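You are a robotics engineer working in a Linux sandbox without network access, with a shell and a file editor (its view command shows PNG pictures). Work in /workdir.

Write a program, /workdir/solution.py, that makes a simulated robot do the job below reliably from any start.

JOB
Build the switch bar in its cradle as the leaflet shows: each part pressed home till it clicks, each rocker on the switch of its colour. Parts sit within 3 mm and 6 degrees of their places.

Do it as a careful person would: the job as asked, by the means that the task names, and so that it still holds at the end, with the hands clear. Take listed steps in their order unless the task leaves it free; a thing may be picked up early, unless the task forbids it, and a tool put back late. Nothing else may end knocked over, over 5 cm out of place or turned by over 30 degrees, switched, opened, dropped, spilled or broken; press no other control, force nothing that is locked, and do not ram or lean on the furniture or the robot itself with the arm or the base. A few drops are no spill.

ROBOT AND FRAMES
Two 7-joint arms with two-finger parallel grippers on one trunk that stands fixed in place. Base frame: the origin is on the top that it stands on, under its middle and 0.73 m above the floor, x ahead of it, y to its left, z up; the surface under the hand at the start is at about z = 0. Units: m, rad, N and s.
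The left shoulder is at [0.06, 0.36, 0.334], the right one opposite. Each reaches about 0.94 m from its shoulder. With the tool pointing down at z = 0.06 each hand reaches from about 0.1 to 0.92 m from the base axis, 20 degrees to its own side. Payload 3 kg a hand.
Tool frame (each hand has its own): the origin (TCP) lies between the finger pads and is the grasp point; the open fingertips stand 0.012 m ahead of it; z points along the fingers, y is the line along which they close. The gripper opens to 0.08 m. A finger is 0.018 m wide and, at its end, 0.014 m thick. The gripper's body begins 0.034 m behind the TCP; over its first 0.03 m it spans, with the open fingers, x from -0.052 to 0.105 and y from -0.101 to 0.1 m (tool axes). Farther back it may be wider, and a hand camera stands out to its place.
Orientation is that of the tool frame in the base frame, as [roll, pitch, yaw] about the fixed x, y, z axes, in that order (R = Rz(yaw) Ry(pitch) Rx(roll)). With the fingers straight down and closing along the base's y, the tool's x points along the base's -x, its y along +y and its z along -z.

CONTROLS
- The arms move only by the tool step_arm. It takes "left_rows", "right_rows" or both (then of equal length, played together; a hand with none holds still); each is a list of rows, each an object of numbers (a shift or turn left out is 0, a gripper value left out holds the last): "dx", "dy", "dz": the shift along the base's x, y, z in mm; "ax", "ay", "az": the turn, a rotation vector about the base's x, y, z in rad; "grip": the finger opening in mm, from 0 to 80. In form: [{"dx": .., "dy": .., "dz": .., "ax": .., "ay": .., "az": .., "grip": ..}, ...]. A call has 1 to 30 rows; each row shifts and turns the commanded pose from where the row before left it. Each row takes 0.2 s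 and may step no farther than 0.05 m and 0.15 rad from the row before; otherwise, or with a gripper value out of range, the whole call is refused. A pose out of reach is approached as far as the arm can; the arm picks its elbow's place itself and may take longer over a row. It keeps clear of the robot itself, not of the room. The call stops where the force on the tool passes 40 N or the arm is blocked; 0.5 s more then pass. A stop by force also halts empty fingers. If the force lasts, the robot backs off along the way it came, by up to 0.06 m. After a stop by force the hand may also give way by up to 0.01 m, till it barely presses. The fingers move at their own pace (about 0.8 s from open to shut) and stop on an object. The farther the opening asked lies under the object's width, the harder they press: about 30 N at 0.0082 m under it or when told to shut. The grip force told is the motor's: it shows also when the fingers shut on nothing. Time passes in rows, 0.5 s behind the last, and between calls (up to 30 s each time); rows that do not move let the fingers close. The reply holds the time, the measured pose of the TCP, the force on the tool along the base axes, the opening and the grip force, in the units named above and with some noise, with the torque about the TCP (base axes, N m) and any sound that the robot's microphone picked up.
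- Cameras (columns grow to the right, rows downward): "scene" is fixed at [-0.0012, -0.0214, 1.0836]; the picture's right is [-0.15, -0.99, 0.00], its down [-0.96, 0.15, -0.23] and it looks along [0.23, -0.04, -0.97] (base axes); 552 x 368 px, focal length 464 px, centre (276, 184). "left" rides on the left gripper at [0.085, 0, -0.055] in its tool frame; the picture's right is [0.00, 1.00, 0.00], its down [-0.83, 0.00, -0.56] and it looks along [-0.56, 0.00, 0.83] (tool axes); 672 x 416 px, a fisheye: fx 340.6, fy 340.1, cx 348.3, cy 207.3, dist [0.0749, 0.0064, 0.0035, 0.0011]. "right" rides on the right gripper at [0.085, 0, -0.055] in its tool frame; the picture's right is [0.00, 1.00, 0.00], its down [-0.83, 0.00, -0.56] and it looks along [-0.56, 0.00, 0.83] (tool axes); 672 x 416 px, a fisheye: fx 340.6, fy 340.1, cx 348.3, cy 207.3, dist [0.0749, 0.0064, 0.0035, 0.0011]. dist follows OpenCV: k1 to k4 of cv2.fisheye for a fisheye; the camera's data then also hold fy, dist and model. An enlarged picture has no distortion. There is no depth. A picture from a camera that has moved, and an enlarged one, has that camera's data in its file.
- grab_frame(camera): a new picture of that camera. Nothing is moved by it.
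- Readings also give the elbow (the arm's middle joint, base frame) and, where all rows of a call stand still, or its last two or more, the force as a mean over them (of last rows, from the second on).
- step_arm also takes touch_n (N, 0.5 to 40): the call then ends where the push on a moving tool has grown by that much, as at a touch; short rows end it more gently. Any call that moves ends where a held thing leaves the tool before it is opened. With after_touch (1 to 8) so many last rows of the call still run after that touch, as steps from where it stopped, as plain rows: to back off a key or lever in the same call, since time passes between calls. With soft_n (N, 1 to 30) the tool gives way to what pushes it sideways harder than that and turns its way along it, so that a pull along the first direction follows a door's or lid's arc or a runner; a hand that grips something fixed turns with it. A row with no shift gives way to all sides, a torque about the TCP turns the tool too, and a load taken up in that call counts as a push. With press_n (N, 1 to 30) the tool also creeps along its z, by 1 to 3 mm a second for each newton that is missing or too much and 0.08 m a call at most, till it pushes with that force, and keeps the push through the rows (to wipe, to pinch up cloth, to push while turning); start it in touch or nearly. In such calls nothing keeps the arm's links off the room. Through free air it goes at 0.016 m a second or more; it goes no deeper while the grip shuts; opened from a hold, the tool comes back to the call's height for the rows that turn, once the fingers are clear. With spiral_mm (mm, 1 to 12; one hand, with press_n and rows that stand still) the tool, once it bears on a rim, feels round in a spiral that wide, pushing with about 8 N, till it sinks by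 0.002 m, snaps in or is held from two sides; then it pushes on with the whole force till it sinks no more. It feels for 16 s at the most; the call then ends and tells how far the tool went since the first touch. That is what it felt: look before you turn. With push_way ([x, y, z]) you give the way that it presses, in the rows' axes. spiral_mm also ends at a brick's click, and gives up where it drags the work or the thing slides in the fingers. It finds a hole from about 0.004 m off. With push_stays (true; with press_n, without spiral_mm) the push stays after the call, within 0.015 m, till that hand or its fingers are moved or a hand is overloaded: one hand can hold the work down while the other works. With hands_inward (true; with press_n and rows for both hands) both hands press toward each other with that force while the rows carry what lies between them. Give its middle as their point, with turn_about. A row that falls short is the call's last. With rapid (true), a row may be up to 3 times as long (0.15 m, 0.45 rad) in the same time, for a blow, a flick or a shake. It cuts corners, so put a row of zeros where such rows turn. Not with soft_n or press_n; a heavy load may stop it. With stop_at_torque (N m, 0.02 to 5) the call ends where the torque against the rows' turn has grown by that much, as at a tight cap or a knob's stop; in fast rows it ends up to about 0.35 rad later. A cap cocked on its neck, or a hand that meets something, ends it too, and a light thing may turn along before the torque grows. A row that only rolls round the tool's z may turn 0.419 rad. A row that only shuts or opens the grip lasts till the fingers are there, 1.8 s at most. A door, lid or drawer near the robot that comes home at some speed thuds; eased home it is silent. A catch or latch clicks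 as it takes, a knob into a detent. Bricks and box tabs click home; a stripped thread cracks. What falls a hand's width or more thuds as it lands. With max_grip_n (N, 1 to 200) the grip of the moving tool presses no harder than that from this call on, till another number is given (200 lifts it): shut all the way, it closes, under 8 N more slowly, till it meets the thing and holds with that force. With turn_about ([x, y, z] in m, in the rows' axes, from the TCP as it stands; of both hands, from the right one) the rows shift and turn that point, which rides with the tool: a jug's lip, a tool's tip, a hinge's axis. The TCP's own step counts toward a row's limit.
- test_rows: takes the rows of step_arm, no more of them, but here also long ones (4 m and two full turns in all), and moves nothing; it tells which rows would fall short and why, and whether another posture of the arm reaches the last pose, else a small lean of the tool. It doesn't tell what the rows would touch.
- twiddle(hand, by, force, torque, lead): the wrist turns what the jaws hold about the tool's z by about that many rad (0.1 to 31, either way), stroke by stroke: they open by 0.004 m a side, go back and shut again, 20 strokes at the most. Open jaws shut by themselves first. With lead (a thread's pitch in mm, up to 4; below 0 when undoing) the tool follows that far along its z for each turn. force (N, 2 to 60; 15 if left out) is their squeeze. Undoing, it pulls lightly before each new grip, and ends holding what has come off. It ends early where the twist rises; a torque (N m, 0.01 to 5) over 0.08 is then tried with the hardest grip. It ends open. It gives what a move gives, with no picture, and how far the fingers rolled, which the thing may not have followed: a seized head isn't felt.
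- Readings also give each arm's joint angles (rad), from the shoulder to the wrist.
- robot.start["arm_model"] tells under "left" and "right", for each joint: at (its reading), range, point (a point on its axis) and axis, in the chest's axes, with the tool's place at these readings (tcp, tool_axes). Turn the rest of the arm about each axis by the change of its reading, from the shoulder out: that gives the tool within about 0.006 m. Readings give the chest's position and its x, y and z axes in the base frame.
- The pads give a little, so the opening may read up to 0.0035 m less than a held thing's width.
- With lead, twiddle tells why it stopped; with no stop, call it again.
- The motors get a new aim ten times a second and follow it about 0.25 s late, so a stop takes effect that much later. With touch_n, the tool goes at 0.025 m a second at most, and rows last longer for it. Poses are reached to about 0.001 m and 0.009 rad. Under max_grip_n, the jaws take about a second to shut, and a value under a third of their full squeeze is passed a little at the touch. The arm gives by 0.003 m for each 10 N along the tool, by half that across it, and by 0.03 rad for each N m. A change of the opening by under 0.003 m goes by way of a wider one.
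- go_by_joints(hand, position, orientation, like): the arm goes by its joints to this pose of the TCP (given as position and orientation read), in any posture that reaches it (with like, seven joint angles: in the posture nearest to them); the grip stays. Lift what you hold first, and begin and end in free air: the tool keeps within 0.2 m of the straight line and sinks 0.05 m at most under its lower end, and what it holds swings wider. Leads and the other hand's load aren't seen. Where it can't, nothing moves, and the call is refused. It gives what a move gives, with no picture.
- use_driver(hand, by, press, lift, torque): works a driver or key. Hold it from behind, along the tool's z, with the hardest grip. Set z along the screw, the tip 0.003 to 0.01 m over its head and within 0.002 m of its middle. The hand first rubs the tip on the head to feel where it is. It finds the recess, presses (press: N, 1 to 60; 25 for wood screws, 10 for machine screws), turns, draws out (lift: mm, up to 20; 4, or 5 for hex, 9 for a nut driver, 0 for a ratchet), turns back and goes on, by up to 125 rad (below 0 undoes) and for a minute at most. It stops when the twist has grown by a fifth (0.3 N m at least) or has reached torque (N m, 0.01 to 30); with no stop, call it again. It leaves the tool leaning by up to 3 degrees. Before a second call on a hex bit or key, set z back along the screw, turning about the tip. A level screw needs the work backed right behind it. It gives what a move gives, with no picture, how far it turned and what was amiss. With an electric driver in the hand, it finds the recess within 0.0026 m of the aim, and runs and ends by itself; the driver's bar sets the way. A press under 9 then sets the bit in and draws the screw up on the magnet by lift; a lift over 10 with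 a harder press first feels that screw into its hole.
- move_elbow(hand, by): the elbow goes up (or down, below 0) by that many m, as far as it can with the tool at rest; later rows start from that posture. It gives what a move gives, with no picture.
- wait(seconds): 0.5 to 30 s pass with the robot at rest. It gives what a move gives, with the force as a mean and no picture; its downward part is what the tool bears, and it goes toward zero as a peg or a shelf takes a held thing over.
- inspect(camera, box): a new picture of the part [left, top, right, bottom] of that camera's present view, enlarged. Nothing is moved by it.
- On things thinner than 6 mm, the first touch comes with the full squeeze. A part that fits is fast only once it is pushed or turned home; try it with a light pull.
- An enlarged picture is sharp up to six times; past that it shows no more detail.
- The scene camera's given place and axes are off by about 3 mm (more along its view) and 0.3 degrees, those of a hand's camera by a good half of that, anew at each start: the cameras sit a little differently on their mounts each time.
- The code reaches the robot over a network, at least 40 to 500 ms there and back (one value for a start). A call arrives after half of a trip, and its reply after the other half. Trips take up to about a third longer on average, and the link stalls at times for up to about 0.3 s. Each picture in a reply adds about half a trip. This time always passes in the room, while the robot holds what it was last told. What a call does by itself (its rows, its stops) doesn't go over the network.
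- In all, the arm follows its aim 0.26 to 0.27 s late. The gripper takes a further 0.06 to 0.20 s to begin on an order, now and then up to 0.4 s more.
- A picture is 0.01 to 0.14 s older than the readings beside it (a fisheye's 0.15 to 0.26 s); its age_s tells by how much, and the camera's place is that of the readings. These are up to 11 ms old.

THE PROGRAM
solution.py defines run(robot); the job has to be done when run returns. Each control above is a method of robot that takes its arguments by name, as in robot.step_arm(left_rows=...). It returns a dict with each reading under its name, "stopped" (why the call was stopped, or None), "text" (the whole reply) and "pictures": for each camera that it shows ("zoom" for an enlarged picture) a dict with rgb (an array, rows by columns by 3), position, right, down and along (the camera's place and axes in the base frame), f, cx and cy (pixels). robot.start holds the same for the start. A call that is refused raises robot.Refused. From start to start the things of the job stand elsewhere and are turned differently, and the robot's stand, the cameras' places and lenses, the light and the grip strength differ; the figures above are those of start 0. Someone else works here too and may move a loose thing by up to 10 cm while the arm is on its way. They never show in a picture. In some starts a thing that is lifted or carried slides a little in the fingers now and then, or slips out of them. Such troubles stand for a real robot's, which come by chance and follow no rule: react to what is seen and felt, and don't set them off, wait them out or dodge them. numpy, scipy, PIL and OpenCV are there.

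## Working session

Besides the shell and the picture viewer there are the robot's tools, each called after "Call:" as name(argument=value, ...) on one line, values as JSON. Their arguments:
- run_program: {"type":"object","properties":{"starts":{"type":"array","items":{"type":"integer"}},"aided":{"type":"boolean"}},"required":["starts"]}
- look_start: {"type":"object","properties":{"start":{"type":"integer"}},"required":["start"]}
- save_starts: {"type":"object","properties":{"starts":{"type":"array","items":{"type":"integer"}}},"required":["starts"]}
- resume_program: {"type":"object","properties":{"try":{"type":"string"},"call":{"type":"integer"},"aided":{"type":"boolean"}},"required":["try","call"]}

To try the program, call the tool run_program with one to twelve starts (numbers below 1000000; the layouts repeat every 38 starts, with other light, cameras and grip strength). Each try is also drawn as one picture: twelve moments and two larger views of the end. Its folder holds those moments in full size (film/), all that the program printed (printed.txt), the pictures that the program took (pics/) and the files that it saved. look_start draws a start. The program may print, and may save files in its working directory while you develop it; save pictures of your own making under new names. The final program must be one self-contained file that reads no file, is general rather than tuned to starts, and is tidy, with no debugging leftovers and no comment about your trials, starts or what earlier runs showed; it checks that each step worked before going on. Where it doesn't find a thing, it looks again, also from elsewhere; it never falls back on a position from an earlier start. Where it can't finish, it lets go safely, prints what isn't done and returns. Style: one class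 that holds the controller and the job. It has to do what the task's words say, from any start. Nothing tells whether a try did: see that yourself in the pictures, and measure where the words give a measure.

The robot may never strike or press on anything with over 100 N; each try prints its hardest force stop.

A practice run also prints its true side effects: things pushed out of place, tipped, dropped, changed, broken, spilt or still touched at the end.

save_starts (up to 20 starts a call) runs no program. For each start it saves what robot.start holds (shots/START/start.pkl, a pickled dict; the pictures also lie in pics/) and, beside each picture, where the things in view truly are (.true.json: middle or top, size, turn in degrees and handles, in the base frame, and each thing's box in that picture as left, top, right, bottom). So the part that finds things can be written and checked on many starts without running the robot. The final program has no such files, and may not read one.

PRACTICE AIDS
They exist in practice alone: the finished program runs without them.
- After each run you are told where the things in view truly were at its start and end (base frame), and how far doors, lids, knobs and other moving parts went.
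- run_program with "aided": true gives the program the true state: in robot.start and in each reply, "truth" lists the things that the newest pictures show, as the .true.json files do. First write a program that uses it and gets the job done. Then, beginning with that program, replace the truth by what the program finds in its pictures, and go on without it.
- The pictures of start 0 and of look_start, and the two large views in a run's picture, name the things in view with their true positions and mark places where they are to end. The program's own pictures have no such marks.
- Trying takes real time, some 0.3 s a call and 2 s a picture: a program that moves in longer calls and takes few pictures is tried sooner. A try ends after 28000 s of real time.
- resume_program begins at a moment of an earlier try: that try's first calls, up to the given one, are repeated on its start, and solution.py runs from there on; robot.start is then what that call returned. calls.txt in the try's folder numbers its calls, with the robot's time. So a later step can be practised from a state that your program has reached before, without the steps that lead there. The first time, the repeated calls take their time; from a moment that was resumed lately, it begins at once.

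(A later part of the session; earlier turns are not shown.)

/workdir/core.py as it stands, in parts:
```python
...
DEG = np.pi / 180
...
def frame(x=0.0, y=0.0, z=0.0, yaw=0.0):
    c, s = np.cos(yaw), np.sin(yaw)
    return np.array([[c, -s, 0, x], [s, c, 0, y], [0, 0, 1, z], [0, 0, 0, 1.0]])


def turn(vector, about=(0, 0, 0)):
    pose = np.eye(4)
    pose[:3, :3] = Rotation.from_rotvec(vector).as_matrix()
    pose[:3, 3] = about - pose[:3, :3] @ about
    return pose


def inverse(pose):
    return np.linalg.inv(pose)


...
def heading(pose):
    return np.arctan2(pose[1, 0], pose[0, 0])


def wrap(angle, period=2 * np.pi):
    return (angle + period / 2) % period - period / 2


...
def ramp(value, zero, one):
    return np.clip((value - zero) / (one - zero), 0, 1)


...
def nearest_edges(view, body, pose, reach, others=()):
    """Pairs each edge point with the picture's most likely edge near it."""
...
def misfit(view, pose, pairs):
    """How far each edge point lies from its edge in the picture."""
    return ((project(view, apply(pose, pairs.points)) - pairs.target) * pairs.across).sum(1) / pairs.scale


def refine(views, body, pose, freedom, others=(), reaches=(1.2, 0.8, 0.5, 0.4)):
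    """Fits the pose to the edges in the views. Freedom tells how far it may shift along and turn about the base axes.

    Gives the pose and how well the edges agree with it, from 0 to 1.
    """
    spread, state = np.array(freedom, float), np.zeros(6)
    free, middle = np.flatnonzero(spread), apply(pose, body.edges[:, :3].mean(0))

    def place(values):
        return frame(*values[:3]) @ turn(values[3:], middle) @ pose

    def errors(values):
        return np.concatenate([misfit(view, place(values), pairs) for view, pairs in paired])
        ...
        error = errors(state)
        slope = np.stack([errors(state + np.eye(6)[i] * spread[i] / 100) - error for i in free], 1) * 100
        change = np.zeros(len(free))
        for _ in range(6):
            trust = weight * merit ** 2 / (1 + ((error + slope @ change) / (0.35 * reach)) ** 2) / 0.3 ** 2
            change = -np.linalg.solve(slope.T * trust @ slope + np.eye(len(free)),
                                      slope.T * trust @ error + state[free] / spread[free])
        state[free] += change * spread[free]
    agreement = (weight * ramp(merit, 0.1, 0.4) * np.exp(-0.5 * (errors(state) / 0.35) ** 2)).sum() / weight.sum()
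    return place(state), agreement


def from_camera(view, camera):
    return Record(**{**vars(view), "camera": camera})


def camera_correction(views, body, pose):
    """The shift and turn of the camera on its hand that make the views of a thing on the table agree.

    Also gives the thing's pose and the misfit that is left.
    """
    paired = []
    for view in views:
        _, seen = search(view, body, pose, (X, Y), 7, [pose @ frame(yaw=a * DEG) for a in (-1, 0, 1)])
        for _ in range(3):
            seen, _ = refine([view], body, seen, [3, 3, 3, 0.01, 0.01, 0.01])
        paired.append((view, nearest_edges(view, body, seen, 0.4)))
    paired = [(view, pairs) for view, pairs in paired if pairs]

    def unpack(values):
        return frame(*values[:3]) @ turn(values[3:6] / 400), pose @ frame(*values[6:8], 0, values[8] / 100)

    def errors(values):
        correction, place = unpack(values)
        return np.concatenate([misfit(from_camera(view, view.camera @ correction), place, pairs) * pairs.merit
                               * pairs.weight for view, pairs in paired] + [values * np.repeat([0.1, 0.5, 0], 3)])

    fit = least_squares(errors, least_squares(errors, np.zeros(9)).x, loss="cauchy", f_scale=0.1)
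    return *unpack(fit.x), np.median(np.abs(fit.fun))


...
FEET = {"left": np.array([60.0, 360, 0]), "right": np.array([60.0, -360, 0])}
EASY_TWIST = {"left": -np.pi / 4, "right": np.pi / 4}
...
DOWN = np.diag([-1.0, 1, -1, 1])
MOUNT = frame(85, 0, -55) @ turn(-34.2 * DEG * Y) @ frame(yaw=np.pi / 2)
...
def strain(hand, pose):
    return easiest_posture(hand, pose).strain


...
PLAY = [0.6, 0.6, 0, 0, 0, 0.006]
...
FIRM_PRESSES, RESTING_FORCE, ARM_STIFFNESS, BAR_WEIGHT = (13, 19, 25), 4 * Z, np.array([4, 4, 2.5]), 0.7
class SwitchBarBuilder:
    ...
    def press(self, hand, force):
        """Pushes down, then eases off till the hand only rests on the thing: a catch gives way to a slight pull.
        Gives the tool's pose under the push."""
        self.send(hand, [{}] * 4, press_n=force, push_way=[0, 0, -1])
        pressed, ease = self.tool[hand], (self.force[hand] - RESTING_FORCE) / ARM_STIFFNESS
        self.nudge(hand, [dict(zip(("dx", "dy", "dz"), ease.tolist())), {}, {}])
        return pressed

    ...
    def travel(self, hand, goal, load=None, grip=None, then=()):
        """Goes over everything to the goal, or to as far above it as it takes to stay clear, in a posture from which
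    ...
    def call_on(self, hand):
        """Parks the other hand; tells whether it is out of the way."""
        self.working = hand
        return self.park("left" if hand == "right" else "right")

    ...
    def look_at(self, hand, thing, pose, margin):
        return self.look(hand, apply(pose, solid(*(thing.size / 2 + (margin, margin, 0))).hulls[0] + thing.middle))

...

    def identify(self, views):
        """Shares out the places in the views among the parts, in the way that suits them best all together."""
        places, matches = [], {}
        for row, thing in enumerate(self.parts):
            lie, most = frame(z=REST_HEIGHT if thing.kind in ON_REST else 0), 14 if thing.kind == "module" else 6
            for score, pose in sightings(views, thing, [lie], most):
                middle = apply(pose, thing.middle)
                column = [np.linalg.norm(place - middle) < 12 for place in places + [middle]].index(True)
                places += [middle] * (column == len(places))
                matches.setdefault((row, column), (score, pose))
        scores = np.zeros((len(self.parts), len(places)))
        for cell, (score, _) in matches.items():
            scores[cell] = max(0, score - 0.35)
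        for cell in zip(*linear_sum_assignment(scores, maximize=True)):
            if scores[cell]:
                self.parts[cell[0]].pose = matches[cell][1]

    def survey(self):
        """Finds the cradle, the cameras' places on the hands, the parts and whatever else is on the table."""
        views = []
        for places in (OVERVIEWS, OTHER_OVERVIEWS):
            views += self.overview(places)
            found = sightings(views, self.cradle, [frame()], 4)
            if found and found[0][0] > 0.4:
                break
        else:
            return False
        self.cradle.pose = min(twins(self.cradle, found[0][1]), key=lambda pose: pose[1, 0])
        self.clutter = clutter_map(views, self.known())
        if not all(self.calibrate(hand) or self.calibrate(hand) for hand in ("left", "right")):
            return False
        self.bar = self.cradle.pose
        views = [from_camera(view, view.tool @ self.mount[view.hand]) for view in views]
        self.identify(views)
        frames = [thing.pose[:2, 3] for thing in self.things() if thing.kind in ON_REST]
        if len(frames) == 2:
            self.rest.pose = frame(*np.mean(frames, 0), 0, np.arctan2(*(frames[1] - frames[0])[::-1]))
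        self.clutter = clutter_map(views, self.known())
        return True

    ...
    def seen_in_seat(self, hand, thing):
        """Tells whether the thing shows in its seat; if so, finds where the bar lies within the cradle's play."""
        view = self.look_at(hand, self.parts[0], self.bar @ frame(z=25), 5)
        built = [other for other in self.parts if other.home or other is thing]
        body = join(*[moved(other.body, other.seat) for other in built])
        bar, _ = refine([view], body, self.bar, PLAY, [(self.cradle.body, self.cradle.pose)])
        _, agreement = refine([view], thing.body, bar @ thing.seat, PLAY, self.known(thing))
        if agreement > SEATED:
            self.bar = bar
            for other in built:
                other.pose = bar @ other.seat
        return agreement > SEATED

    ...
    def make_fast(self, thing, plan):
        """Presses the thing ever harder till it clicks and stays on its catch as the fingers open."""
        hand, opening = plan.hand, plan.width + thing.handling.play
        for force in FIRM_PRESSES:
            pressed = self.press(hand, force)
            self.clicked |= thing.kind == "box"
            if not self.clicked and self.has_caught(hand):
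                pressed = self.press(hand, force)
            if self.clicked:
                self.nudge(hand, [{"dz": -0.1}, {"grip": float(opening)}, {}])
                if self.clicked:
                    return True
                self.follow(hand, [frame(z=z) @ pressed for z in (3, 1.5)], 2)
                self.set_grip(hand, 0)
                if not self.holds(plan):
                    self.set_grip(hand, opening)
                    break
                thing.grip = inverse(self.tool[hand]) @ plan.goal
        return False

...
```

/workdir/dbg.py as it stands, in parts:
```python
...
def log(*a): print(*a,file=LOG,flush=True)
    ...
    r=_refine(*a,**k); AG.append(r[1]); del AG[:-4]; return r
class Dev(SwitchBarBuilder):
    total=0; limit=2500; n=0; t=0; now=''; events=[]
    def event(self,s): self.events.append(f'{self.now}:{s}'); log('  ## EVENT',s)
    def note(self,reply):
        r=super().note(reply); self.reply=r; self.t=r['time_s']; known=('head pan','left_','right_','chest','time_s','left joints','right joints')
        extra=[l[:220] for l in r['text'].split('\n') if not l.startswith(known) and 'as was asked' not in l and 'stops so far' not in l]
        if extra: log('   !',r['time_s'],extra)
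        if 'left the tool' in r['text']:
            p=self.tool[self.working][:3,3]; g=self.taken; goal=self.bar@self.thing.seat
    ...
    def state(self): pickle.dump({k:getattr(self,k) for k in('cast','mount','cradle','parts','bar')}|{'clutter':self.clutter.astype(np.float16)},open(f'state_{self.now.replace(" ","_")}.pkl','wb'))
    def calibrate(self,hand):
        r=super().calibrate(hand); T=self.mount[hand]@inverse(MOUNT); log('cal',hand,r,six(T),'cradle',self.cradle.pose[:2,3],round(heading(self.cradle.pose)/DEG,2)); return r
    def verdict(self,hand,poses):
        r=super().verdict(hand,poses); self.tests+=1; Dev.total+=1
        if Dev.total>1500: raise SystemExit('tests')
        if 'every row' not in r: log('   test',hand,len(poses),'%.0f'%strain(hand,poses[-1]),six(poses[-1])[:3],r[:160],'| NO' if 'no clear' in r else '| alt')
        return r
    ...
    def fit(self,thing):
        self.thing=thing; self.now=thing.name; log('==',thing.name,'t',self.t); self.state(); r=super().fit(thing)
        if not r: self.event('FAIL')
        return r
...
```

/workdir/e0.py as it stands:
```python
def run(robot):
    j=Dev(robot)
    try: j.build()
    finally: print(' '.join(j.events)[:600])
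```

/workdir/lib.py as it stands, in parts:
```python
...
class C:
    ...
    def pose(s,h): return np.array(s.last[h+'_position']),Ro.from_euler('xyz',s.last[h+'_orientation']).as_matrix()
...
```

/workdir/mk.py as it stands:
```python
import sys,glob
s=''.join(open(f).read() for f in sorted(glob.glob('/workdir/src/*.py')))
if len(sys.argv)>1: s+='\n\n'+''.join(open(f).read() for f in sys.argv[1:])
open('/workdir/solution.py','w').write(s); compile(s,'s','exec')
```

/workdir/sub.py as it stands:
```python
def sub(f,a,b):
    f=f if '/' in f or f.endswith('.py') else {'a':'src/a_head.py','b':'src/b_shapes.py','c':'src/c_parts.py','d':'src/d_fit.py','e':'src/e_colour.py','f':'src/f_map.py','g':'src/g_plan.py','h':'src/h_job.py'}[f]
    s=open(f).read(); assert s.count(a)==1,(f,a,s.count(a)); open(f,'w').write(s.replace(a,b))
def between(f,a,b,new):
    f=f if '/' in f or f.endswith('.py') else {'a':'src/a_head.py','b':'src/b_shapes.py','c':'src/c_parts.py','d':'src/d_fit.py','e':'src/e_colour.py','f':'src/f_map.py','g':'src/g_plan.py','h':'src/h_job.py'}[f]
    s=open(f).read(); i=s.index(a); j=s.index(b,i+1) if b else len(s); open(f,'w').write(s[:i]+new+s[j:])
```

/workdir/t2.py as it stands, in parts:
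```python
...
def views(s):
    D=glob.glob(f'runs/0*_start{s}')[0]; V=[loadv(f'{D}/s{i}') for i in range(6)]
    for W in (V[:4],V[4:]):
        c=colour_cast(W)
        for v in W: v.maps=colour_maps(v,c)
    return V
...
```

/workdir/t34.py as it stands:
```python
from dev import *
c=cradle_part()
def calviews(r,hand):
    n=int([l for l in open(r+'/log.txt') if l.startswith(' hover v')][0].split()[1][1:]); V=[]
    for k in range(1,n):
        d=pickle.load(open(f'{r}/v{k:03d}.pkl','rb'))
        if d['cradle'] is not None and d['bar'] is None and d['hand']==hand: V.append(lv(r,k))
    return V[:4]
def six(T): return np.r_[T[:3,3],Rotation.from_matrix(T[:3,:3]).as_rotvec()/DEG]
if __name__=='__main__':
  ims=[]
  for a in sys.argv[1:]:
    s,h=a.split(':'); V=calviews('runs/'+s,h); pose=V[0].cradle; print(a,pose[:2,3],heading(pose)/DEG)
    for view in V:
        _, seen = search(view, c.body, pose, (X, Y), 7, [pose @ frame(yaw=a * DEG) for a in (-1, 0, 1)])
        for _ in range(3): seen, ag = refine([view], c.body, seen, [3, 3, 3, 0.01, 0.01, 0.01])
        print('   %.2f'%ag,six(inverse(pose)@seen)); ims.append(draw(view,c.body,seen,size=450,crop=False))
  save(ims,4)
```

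View /workdir/v/a.png

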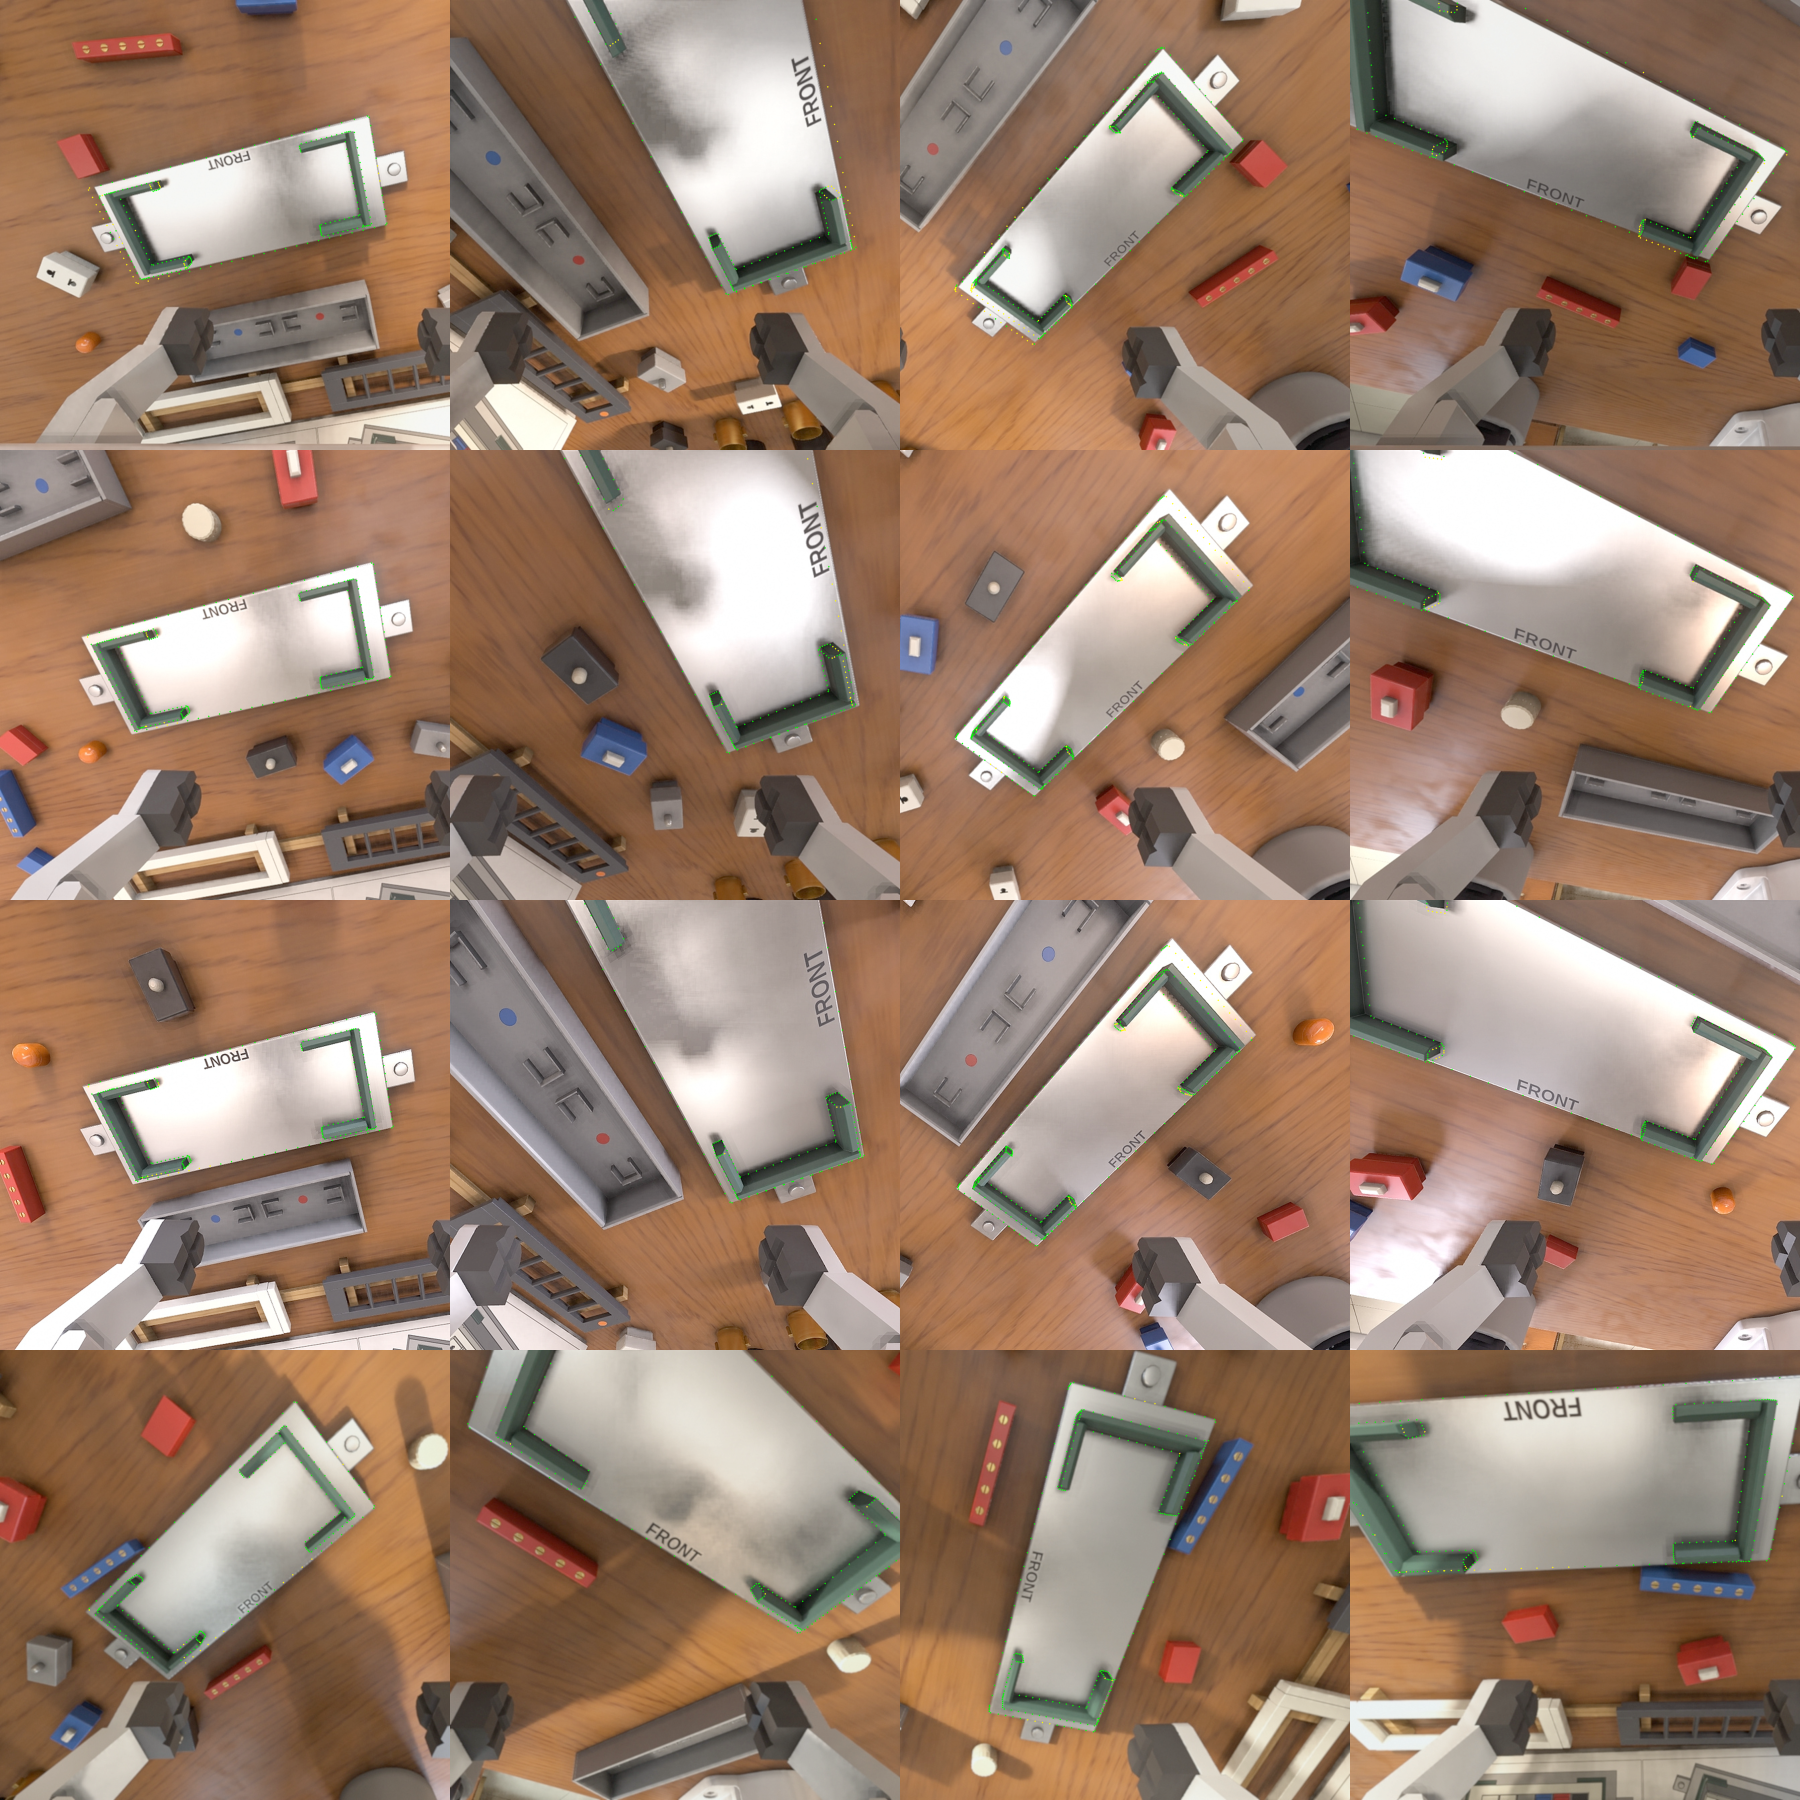

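```bash
cd /workdir; cat > t35.py <<'EOF'
from t34 import *
import time
def joint(views,body,pose,x0,reaches,prior=(0.1,0.5,0),focal=False):
    def unpack(v): return frame(*v[:3])@turn(v[3:6]/400), pose@frame(*v[6:8],0,v[8]/100)
    def cam(view,v,corr):
        w=from_camera(view,view.camera@corr)
        if focal: w.focal=view.focal*(1+v[9]/200)
        return w
    x=x0
    for reach in reaches:
        corr,place=unpack(x)
        paired=[(view,nearest_edges(cam(view,x,corr),body,place,reach)) for view in views]
        def raw(v):
            corr,place=unpack(v); return np.concatenate([misfit(cam(view,v,corr),place,p) for view,p in paired])
        m=np.concatenate([p.merit for _,p in paired]); w=np.concatenate([p.weight for _,p in paired])
        x=least_squares(lambda v:np.r_[raw(v)*m*w,v[:9]*np.repeat(prior,3),v[9:]*.02],x,loss='cauchy',f_scale=.25*reach,max_nfev=8).x
    ag=(w*ramp(m,.1,.4)*np.exp(-.5*(raw(x)/.35)**2)).sum()/w.sum()
    return x,*unpack(x),ag
def show(tag,corr,place,ag,x=()): print('   ',tag,six(corr),place[:2,3],'%.2f'%(heading(place)/DEG),'ag %.3f'%ag,x[9:],flush=True)
if __name__=='__main__':
  for a in sys.argv[1:]:
    s,h=a.split(':'); V=calviews('runs/'+s,h); pose=V[0].cradle; print(a)
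    corr,place,left=camera_correction(V,c.body,pose); T=inverse(pose)@place
    x=np.r_[corr[:3,3],Rotation.from_matrix(corr[:3,:3]).as_rotvec()*400,T[:2,3],heading(T)*100]
    r=joint(V,c.body,pose,x,(.4,)); show('old %.2f'%left,corr,place,r[3])
    r=joint(V,c.body,pose,x,(1.2,.8,.5,.4)); show('icp     ',*r[1:])
    r=joint(V,c.body,pose,x*0,(4,3,2,1.2,.8,.5,.4)); show('zero    ',*r[1:])
    r=joint(V,c.body,pose,np.r_[r[0],0],(2,1.2,.8,.5,.4),focal=True); show('focal   ',*r[1:],r[0])
EOF
python t35.py 054_start99:right 054_start98:right 054_start101:right 032_start33:left 047_start79:right 034_start36:right 054_start103:left 054_start104:right
```

```text
054_start99:right
    old 0.13 [-2.64 -0.8  -2.68  0.02  0.71  0.75] [294.91  -8.87] -90.48 ag 0.660 ()
    icp      [-1.44  0.09 -4.36  0.14  0.37  0.66] [294.63  -9.49] -90.50 ag 0.674 ()
    zero     [-0.09  1.53 -6.23  0.33 -0.11  0.11] [294.89  -9.76] -90.22 ag 0.862 ()
    focal    [-0.05  1.55 -5.93  0.34 -0.12  0.11] [294.88  -9.77] -90.22 ag 0.862 [-0.32]
054_start98:right
    old 0.14 [ 0.42 -1.64  1.71 -0.17  0.09 -0.5 ] [294.76  -9.68] -89.56 ag 0.713 ()
    icp      [ 0.68 -0.66  3.69  0.1   0.02 -0.07] [294.94  -9.86] -89.96 ag 0.861 ()
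    zero     [ 0.66 -0.67  3.71  0.09  0.02 -0.06] [294.94  -9.85] -89.97 ag 0.861 ()
    focal    [ 0.68 -0.66  3.9   0.1   0.02 -0.06] [294.94  -9.85] -89.98 ag 0.862 [-0.2]
054_start101:right
    old 0.10 [ 0.07 -1.02  3.38 -0.03 -0.09 -0.17] [294.96 -10.04] -89.88 ag 0.884 ()
    icp      [-0.1  -0.94  3.66  0.   -0.04 -0.1 ] [294.99 -10.01] -89.95 ag 0.891 ()
    zero     [-0.1  -0.94  3.66  0.   -0.04 -0.1 ] [294.99 -10.01] -89.95 ag 0.891 ()
    focal    [-0.1  -0.94  3.84  0.   -0.04 -0.1 ] [294.99 -10.02] -89.94 ag 0.891 [-0.21]
032_start33:left
    old 0.12 [ 0.78 -2.3   1.12  0.32 -0.59 -0.8 ] [295.03 -59.4 ] -89.35 ag 0.767 ()
    icp      [ 0.01 -2.62  1.43  0.29 -0.45 -0.42] [294.96 -59.56] -89.64 ag 0.776 ()
    zero     [-1.39 -3.49  2.29  0.15 -0.07  0.09] [295.08 -59.87] -90.02 ag 0.847 ()
    focal    [-1.34 -3.49  1.98  0.15 -0.09  0.1 ] [295.07 -59.86] -90.03 ag 0.846 [0.41]
047_start79:right
    old 0.09 [ 0.74  0.2   1.57 -0.04 -0.1   0.53] [ 294.68 -109.72] -90.60 ag 0.867 ()
    icp      [ 0.74  0.18  1.57 -0.04 -0.1   0.54] [ 294.66 -109.72] -90.62 ag 0.867 ()
    zero     [ 0.73  0.18  1.57 -0.04 -0.1   0.54] [ 294.66 -109.72] -90.62 ag 0.867 ()
    focal    [ 0.72  0.2   1.73 -0.03 -0.09  0.53] [ 294.66 -109.72] -90.61 ag 0.867 [-0.16]
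034_start36:right
    old 0.15 [ 2.84  0.64  2.95 -0.   -0.41 -0.57] [244.87  90.16] -89.69 ag 0.705 ()
    icp      [ 1.67  1.4   4.6   0.16 -0.08 -0.21] [245.04  90.11] -90.00 ag 0.855 ()
    zero     [ 1.67  1.39  4.61  0.15 -0.08 -0.21] [245.04  90.11] -90.01 ag 0.855 ()
    focal    [ 1.68  1.39  4.82  0.15 -0.08 -0.21] [245.04  90.1 ] -90.00 ag 0.856 [-0.23]
054_start103:left
    old 0.10 [-1.02  0.3   0.86  0.19 -0.2   0.19] [245.16  40.05] -90.14 ag 0.857 ()
    icp      [-1.07  0.28  0.9   0.19 -0.18  0.18] [245.16  40.02] -90.13 ag 0.858 ()
    zero     [-1.07  0.28  0.9   0.19 -0.18  0.18] [245.16  40.02] -90.13 ag 0.858 ()
    focal    [-0.96  0.48  2.01  0.25 -0.2   0.21] [245.23  40.04] -90.18 ag 0.865 [-1.22]
054_start104:right
    old 0.08 [-0.45  0.64 -0.62 -0.11 -0.19  0.1 ] [294.94 -59.96] -90.10 ag 0.868 ()
    icp      [-0.46  0.62 -0.61 -0.11 -0.18  0.1 ] [294.93 -59.96] -90.11 ag 0.868 ()
    zero     [-0.46  0.62 -0.61 -0.11 -0.19  0.1 ] [294.93 -59.96] -90.11 ag 0.868 ()
    focal    [-0.51  0.6  -0.32 -0.12 -0.17  0.09] [294.93 -59.97] -90.10 ag 0.868 [-0.32]
```

```bash
cd /workdir; cat > t36.py <<'EOF'
from t35 import *
for r in sys.argv[1:]:
    for h in ('left','right'):
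        try: V=calviews(r,h)
        except Exception as e: continue
        if len(V)<4: continue
        pose=V[0].cradle; out=[]; t0=time.process_time()
        for z in (0,-4,4):
            x=np.zeros(9); x[2]=z; out.append(joint(V,c.body,pose,x,(5,3,2,1.2,.8,.5,.4)))
        b=max(out,key=lambda o:o[3])
        print(r[5:],h,'%.3f %.3f %.3f'%tuple(o[3] for o in out),*six(b[1]).round(2),*b[2][:2,3].round(2),'%.2f'%(heading(b[2])/DEG),'init %.1f %.2f'%(np.linalg.norm((pose-b[2])[:2,3]),(heading(pose)-heading(b[2]))/DEG),'cpu %.1f'%(time.process_time()-t0),flush=True)
EOF
ls -d runs/03[1-9]*/ runs/04[3-9]*/ runs/05[246]*/ | sed 's,/$,,' | while read r; do [ -f $r/v012.pkl ] && echo $r; done > v/list.txt; wc -l < v/list.txt; cat v/list.txt | OMP_NUM_THREADS=1 timeout 570 xargs -P 2 -n 10 python t36.py > v/cal.txt; wc -l v/cal.txt; awk '{m=$3; if($4>m)m=$4; if($5>m)m=$5; if(m-$3>0.01||m<0.8) print}' v/cal.txt; head -3 v/cal.txt
```

```text
67
134 v/cal.txt
032_start17 left 0.858 0.858 0.858 0.7 -1.06 1.79 -0.19 -0.11 0.08 294.87 -109.88 -89.94 init 2.5 -0.17 cpu 0.5
031_start12 left 0.845 0.845 0.845 0.68 -0.66 2.43 -0.03 -0.01 0.1 295.09 -59.91 -90.01 init 2.6 -0.13 cpu 0.5
032_start17 right 0.838 0.838 0.838 1.53 1.16 0.47 0.02 0.12 -0.28 295.35 -109.96 -89.74 init 0.5 -0.21 cpu 0.6
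```

```bash
cd /workdir; cat > ed.py <<'EOF'
from sub import *
between('d','''def camera_correction(''','''HELD = ''','''def camera_corrections(views, body, pose):
    """The shift and turn of each camera on its hand that make the views of a thing on the table agree.

    Also gives the thing's pose and how well the edges agree with it in the worst view.
    """
    def unpack(values):
        corrections = {hand: frame(*own[:3]) @ turn(own[3:] / 400)
                       for hand, own in zip(("left", "right"), values[:12].reshape(2, 6))}
        return (corrections, pose @ frame(*values[12:14], 0, values[14] / 100),
                [from_camera(view, view.camera @ corrections[view.hand]) for view in views])

    def errors(values):
        _, place, corrected = unpack(values)
        misfits = [misfit(view, place, pairs) * pairs.merit * pairs.weight for view, pairs in zip(corrected, paired)]
        return np.concatenate([*misfits, values * np.repeat([0.1, 0.5, 0.1, 0.5, 0], 3)])

    state = np.zeros(15)
    for reach in (5, 3, 2, 1.2, 0.8, 0.5, 0.4):
        _, place, corrected = unpack(state)
        paired = [nearest_edges(view, body, place, reach) for view in corrected]
        if not all(paired):
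            return None, pose, 0.0
        state = least_squares(errors, state, loss="cauchy", f_scale=reach / 4, max_nfev=8).x
    corrections, place, corrected = unpack(state)
    return corrections, place, min(agreement(view, place, pairs) for view, pairs in zip(corrected, paired))


''')
sub('d','''def refine(views''','''def accord(pairs, errors):
    """How well the edge points agree with the picture's edges, from 0 to 1."""
    merit, weight = (np.concatenate(columns) for columns in zip(*[(each.merit, each.weight) for each in pairs]))
    return np.average(ramp(merit, 0.1, 0.4) * np.exp(-0.5 * (errors / 0.35) ** 2), weights=weight)


def refine(views''') if 0 else None
sub('d','''def refine(views''','''def accord(merit, weight, errors):
    """How well edge points agree with their edges in the picture, from 0 to 1."""
    return np.average(ramp(merit, 0.1, 0.4) * np.exp(-0.5 * (errors / 0.35) ** 2), weights=weight)


def refine(views''')
sub('d','''    Gives the pose and how well the edges agree with it, from 0 to 1.
''','''    Gives the pose and how well the edges agree with it.
''')
sub('d','''    agreement = (weight * ramp(merit, 0.1, 0.4) * np.exp(-0.5 * (errors(state) / 0.35) ** 2)).sum() / weight.sum()
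    return place(state), agreement
''','''    return place(state), accord(merit, weight, errors(state))
''')
sub('d','''min(agreement(view, place, pairs) for view, pairs in zip(corrected, paired))''','''min(accord(pairs.merit, pairs.weight, misfit(view, place, pairs))
                                   for view, pairs in zip(corrected, paired))''')
between('h','''    def calibrate(''','''    def identify(''','''    def circle_cradle(self, hand):
        """Views of the cradle from all sides."""
        self.call_on(hand)
        views, (x, y, _) = [], self.cradle.pose[:3, 3]
        bearing = np.arctan2(y - FEET[hand][1], x - FEET[hand][0]) + EASY_TWIST[hand]
        for twist, side, leaning in ((-2.0, 55, True), (-0.7, -45, False), (0.5, -55, True), (1.8, 45, False)):
            poses = [frame(x, y, 0, bearing + twist + extra) @ frame(45 - 30 * lean, aside, 100 + 45 * lean)
                     @ turn(0.25 * lean * Y) @ DOWN
                     for extra in (0, -0.3, 0.3) for lean in (leaning, not leaning) for aside in (side, -side)]
            if self.travel(hand, min(poses, key=lambda pose: max(2, strain(hand, pose)))):
                views.append(self.look_at(hand, self.cradle, self.cradle.pose, 10))
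        return views

    def calibrate(self):
        """Finds how the cameras sit on the hands, and just where the cradle is; tells whether the views agree."""
        rounds = [self.circle_cradle(hand) for hand in FEET]
        corrections, pose, agreement = camera_corrections(sum(rounds, []), self.cradle.body, self.cradle.pose)
        if agreement < 0.5 or min(map(len, rounds)) < 3:
            return False
        self.mount, self.cradle.pose = {hand: MOUNT @ corrections[hand] for hand in FEET}, pose
        return True

''')
sub('h','''        if not all(self.calibrate(hand) or self.calibrate(hand) for hand in ("left", "right")):''','''        if not (self.calibrate() or self.calibrate()):''')
sub('h','''        bar, _ = refine([view], body, self.bar, PLAY, [(self.cradle.body, self.cradle.pose)])
''','''        guesses = [self.bar] + [self.cradle.pose @ frame(x, y) for x in (-0.8, 0.8) for y in (-0.8, 0.8)]
        bar, _ = max((refine([view], body, guess, PLAY, [(self.cradle.body, self.cradle.pose)]) for guess in guesses),
                     key=lambda fit: fit[1])
''')
sub('h','''                pressed = self.press(hand, force)
            if self.clicked:''','''                pressed = self.press(hand, FIRM_PRESSES[-1])
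            if self.clicked:''')
between('dbg.py','''    def calibrate(''','''    def verdict(''','''    def calibrate(self):
        r=super().calibrate()
        for hand in FEET: log('cal',hand,r,six(inverse(MOUNT)@self.mount[hand]),'cradle',self.cradle.pose[:2,3],round(heading(self.cradle.pose)/DEG,2),'%.2f'%CA[-1])
        if CA[-1]<.7: self.event('cal%.2f'%CA[-1])
        return r
''')
sub('dbg.py','''class Dev(''','''CA=[]; _cc=camera_corrections
def camera_corrections(*a):
    r=_cc(*a); CA.append(r[2]); return r
class Dev(''')
EOF
python ed.py; cat > t37.py <<'EOF'
from t34 import *
import time
for r in sys.argv[1:]:
    V=calviews(r,'left')+calviews(r,'right'); pose=V[0].cradle; t0=time.process_time()
    k,p,a=camera_corrections(V,c.body,pose)
    print(r[5:],len(V),'%.3f'%a,*(wrap(p[:2,3]-(295,-10),50)).round(2),'%.2f'%(heading(p)/DEG+90),six(k['left']),six(k['right']),'cpu %.1f'%(time.process_time()-t0),flush=True)
EOF
cat v/list.txt | OMP_NUM_THREADS=1 timeout 570 xargs -P 2 -n 10 python t37.py > v/cal2.txt; sort -k3 -n v/cal2.txt | head -5; python - <<'EOF'
import numpy as np
A=np.array([[float(x) for x in l.split()[1:6]] for l in open('/workdir/v/cal2.txt')]); print(len(A),A.mean(0).round(2),A.std(0).round(2),np.abs(A).max(0))
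B=np.array([float(l.split()[13]) for l in open('/workdir/v/cal.txt')])+90; print(B.std(),np.abs(B).max())
EOF
grep -n "camera_correction\|def search\|search(" src/*.py
```

```text
032_start18 8 0.678 0.07 0.1 0.09 [-0.88 -1.86  0.8   0.02 -0.09  0.22] [ 1.4   0.94 -0.37  0.26  0.01 -0.04] cpu 0.4
054_start99 8 0.700 0.01 0.21 -0.02 [-1.15  1.09 -0.09  0.06  0.1  -0.02] [-0.11  0.89 -6.27  0.17 -0.08 -0.03] cpu 0.4
043_start11 8 0.710 -0.04 -0.03 -0.19 [ 0.97 -0.45  0.05  0.25 -0.24  0.24] [-0.19  1.33  0.41  0.21 -0.25  0.01] cpu 0.4
032_start9 8 0.726 0.16 0.14 -0.04 [-1.24 -0.55 -4.05 -0.   -0.23  0.09] [-1.25  1.15  0.86  0.23 -0.03 -0.04] cpu 0.5
032_start17 8 0.746 -0.02 0.09 -0.04 [ 0.73 -0.93  1.73 -0.15 -0.12  0.14] [ 2.36  1.18  0.38  0.05 -0.09 -0.02] cpu 0.4
67 [ 8.    0.8   0.01  0.05 -0.  ] [0.   0.03 0.07 0.09 0.07] [8.    0.842 0.27  0.35  0.21 ]
0.11457790562760528 0.6200000000000045
src/d_fit.py:63:def search(view, body, pose, slides, reach, turns, others=()):
src/d_fit.py:147:def camera_corrections(views, body, pose):
src/d_fit.py:192:    _, slid = search(view, body, grip, (X, Z), 7, [turn(Y * a * DEG) @ grip for a in range(-12, 13, 3)])
src/e_colour.py:159:    _, pose = search(view, thing.body, pose, (X, Y), 3 + reach / 25, [turn(Z * a, middle) @ pose for a in yaws], others)
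src/h_job.py:266:        corrections, pose, agreement = camera_corrections(sum(rounds, []), self.cradle.body, self.cradle.pose)
```

```bash
cd /workdir && awk 'length>120' src/*.py; wc -l src/*.py dbg.py e0.py mk.py; ls runs | tail -8
```

```text
   59 src/a_head.py
   89 src/b_shapes.py
  103 src/c_parts.py
  194 src/d_fit.py
  252 src/e_colour.py
   47 src/f_map.py
  277 src/g_plan.py
  626 src/h_job.py
    4 src/i_run.py
  107 dbg.py
    4 e0.py
    4 mk.py
 1766 total
054_start108
054_start109
054_start98
054_start99
055_start0
055_start1
056_start110
056_start111
```

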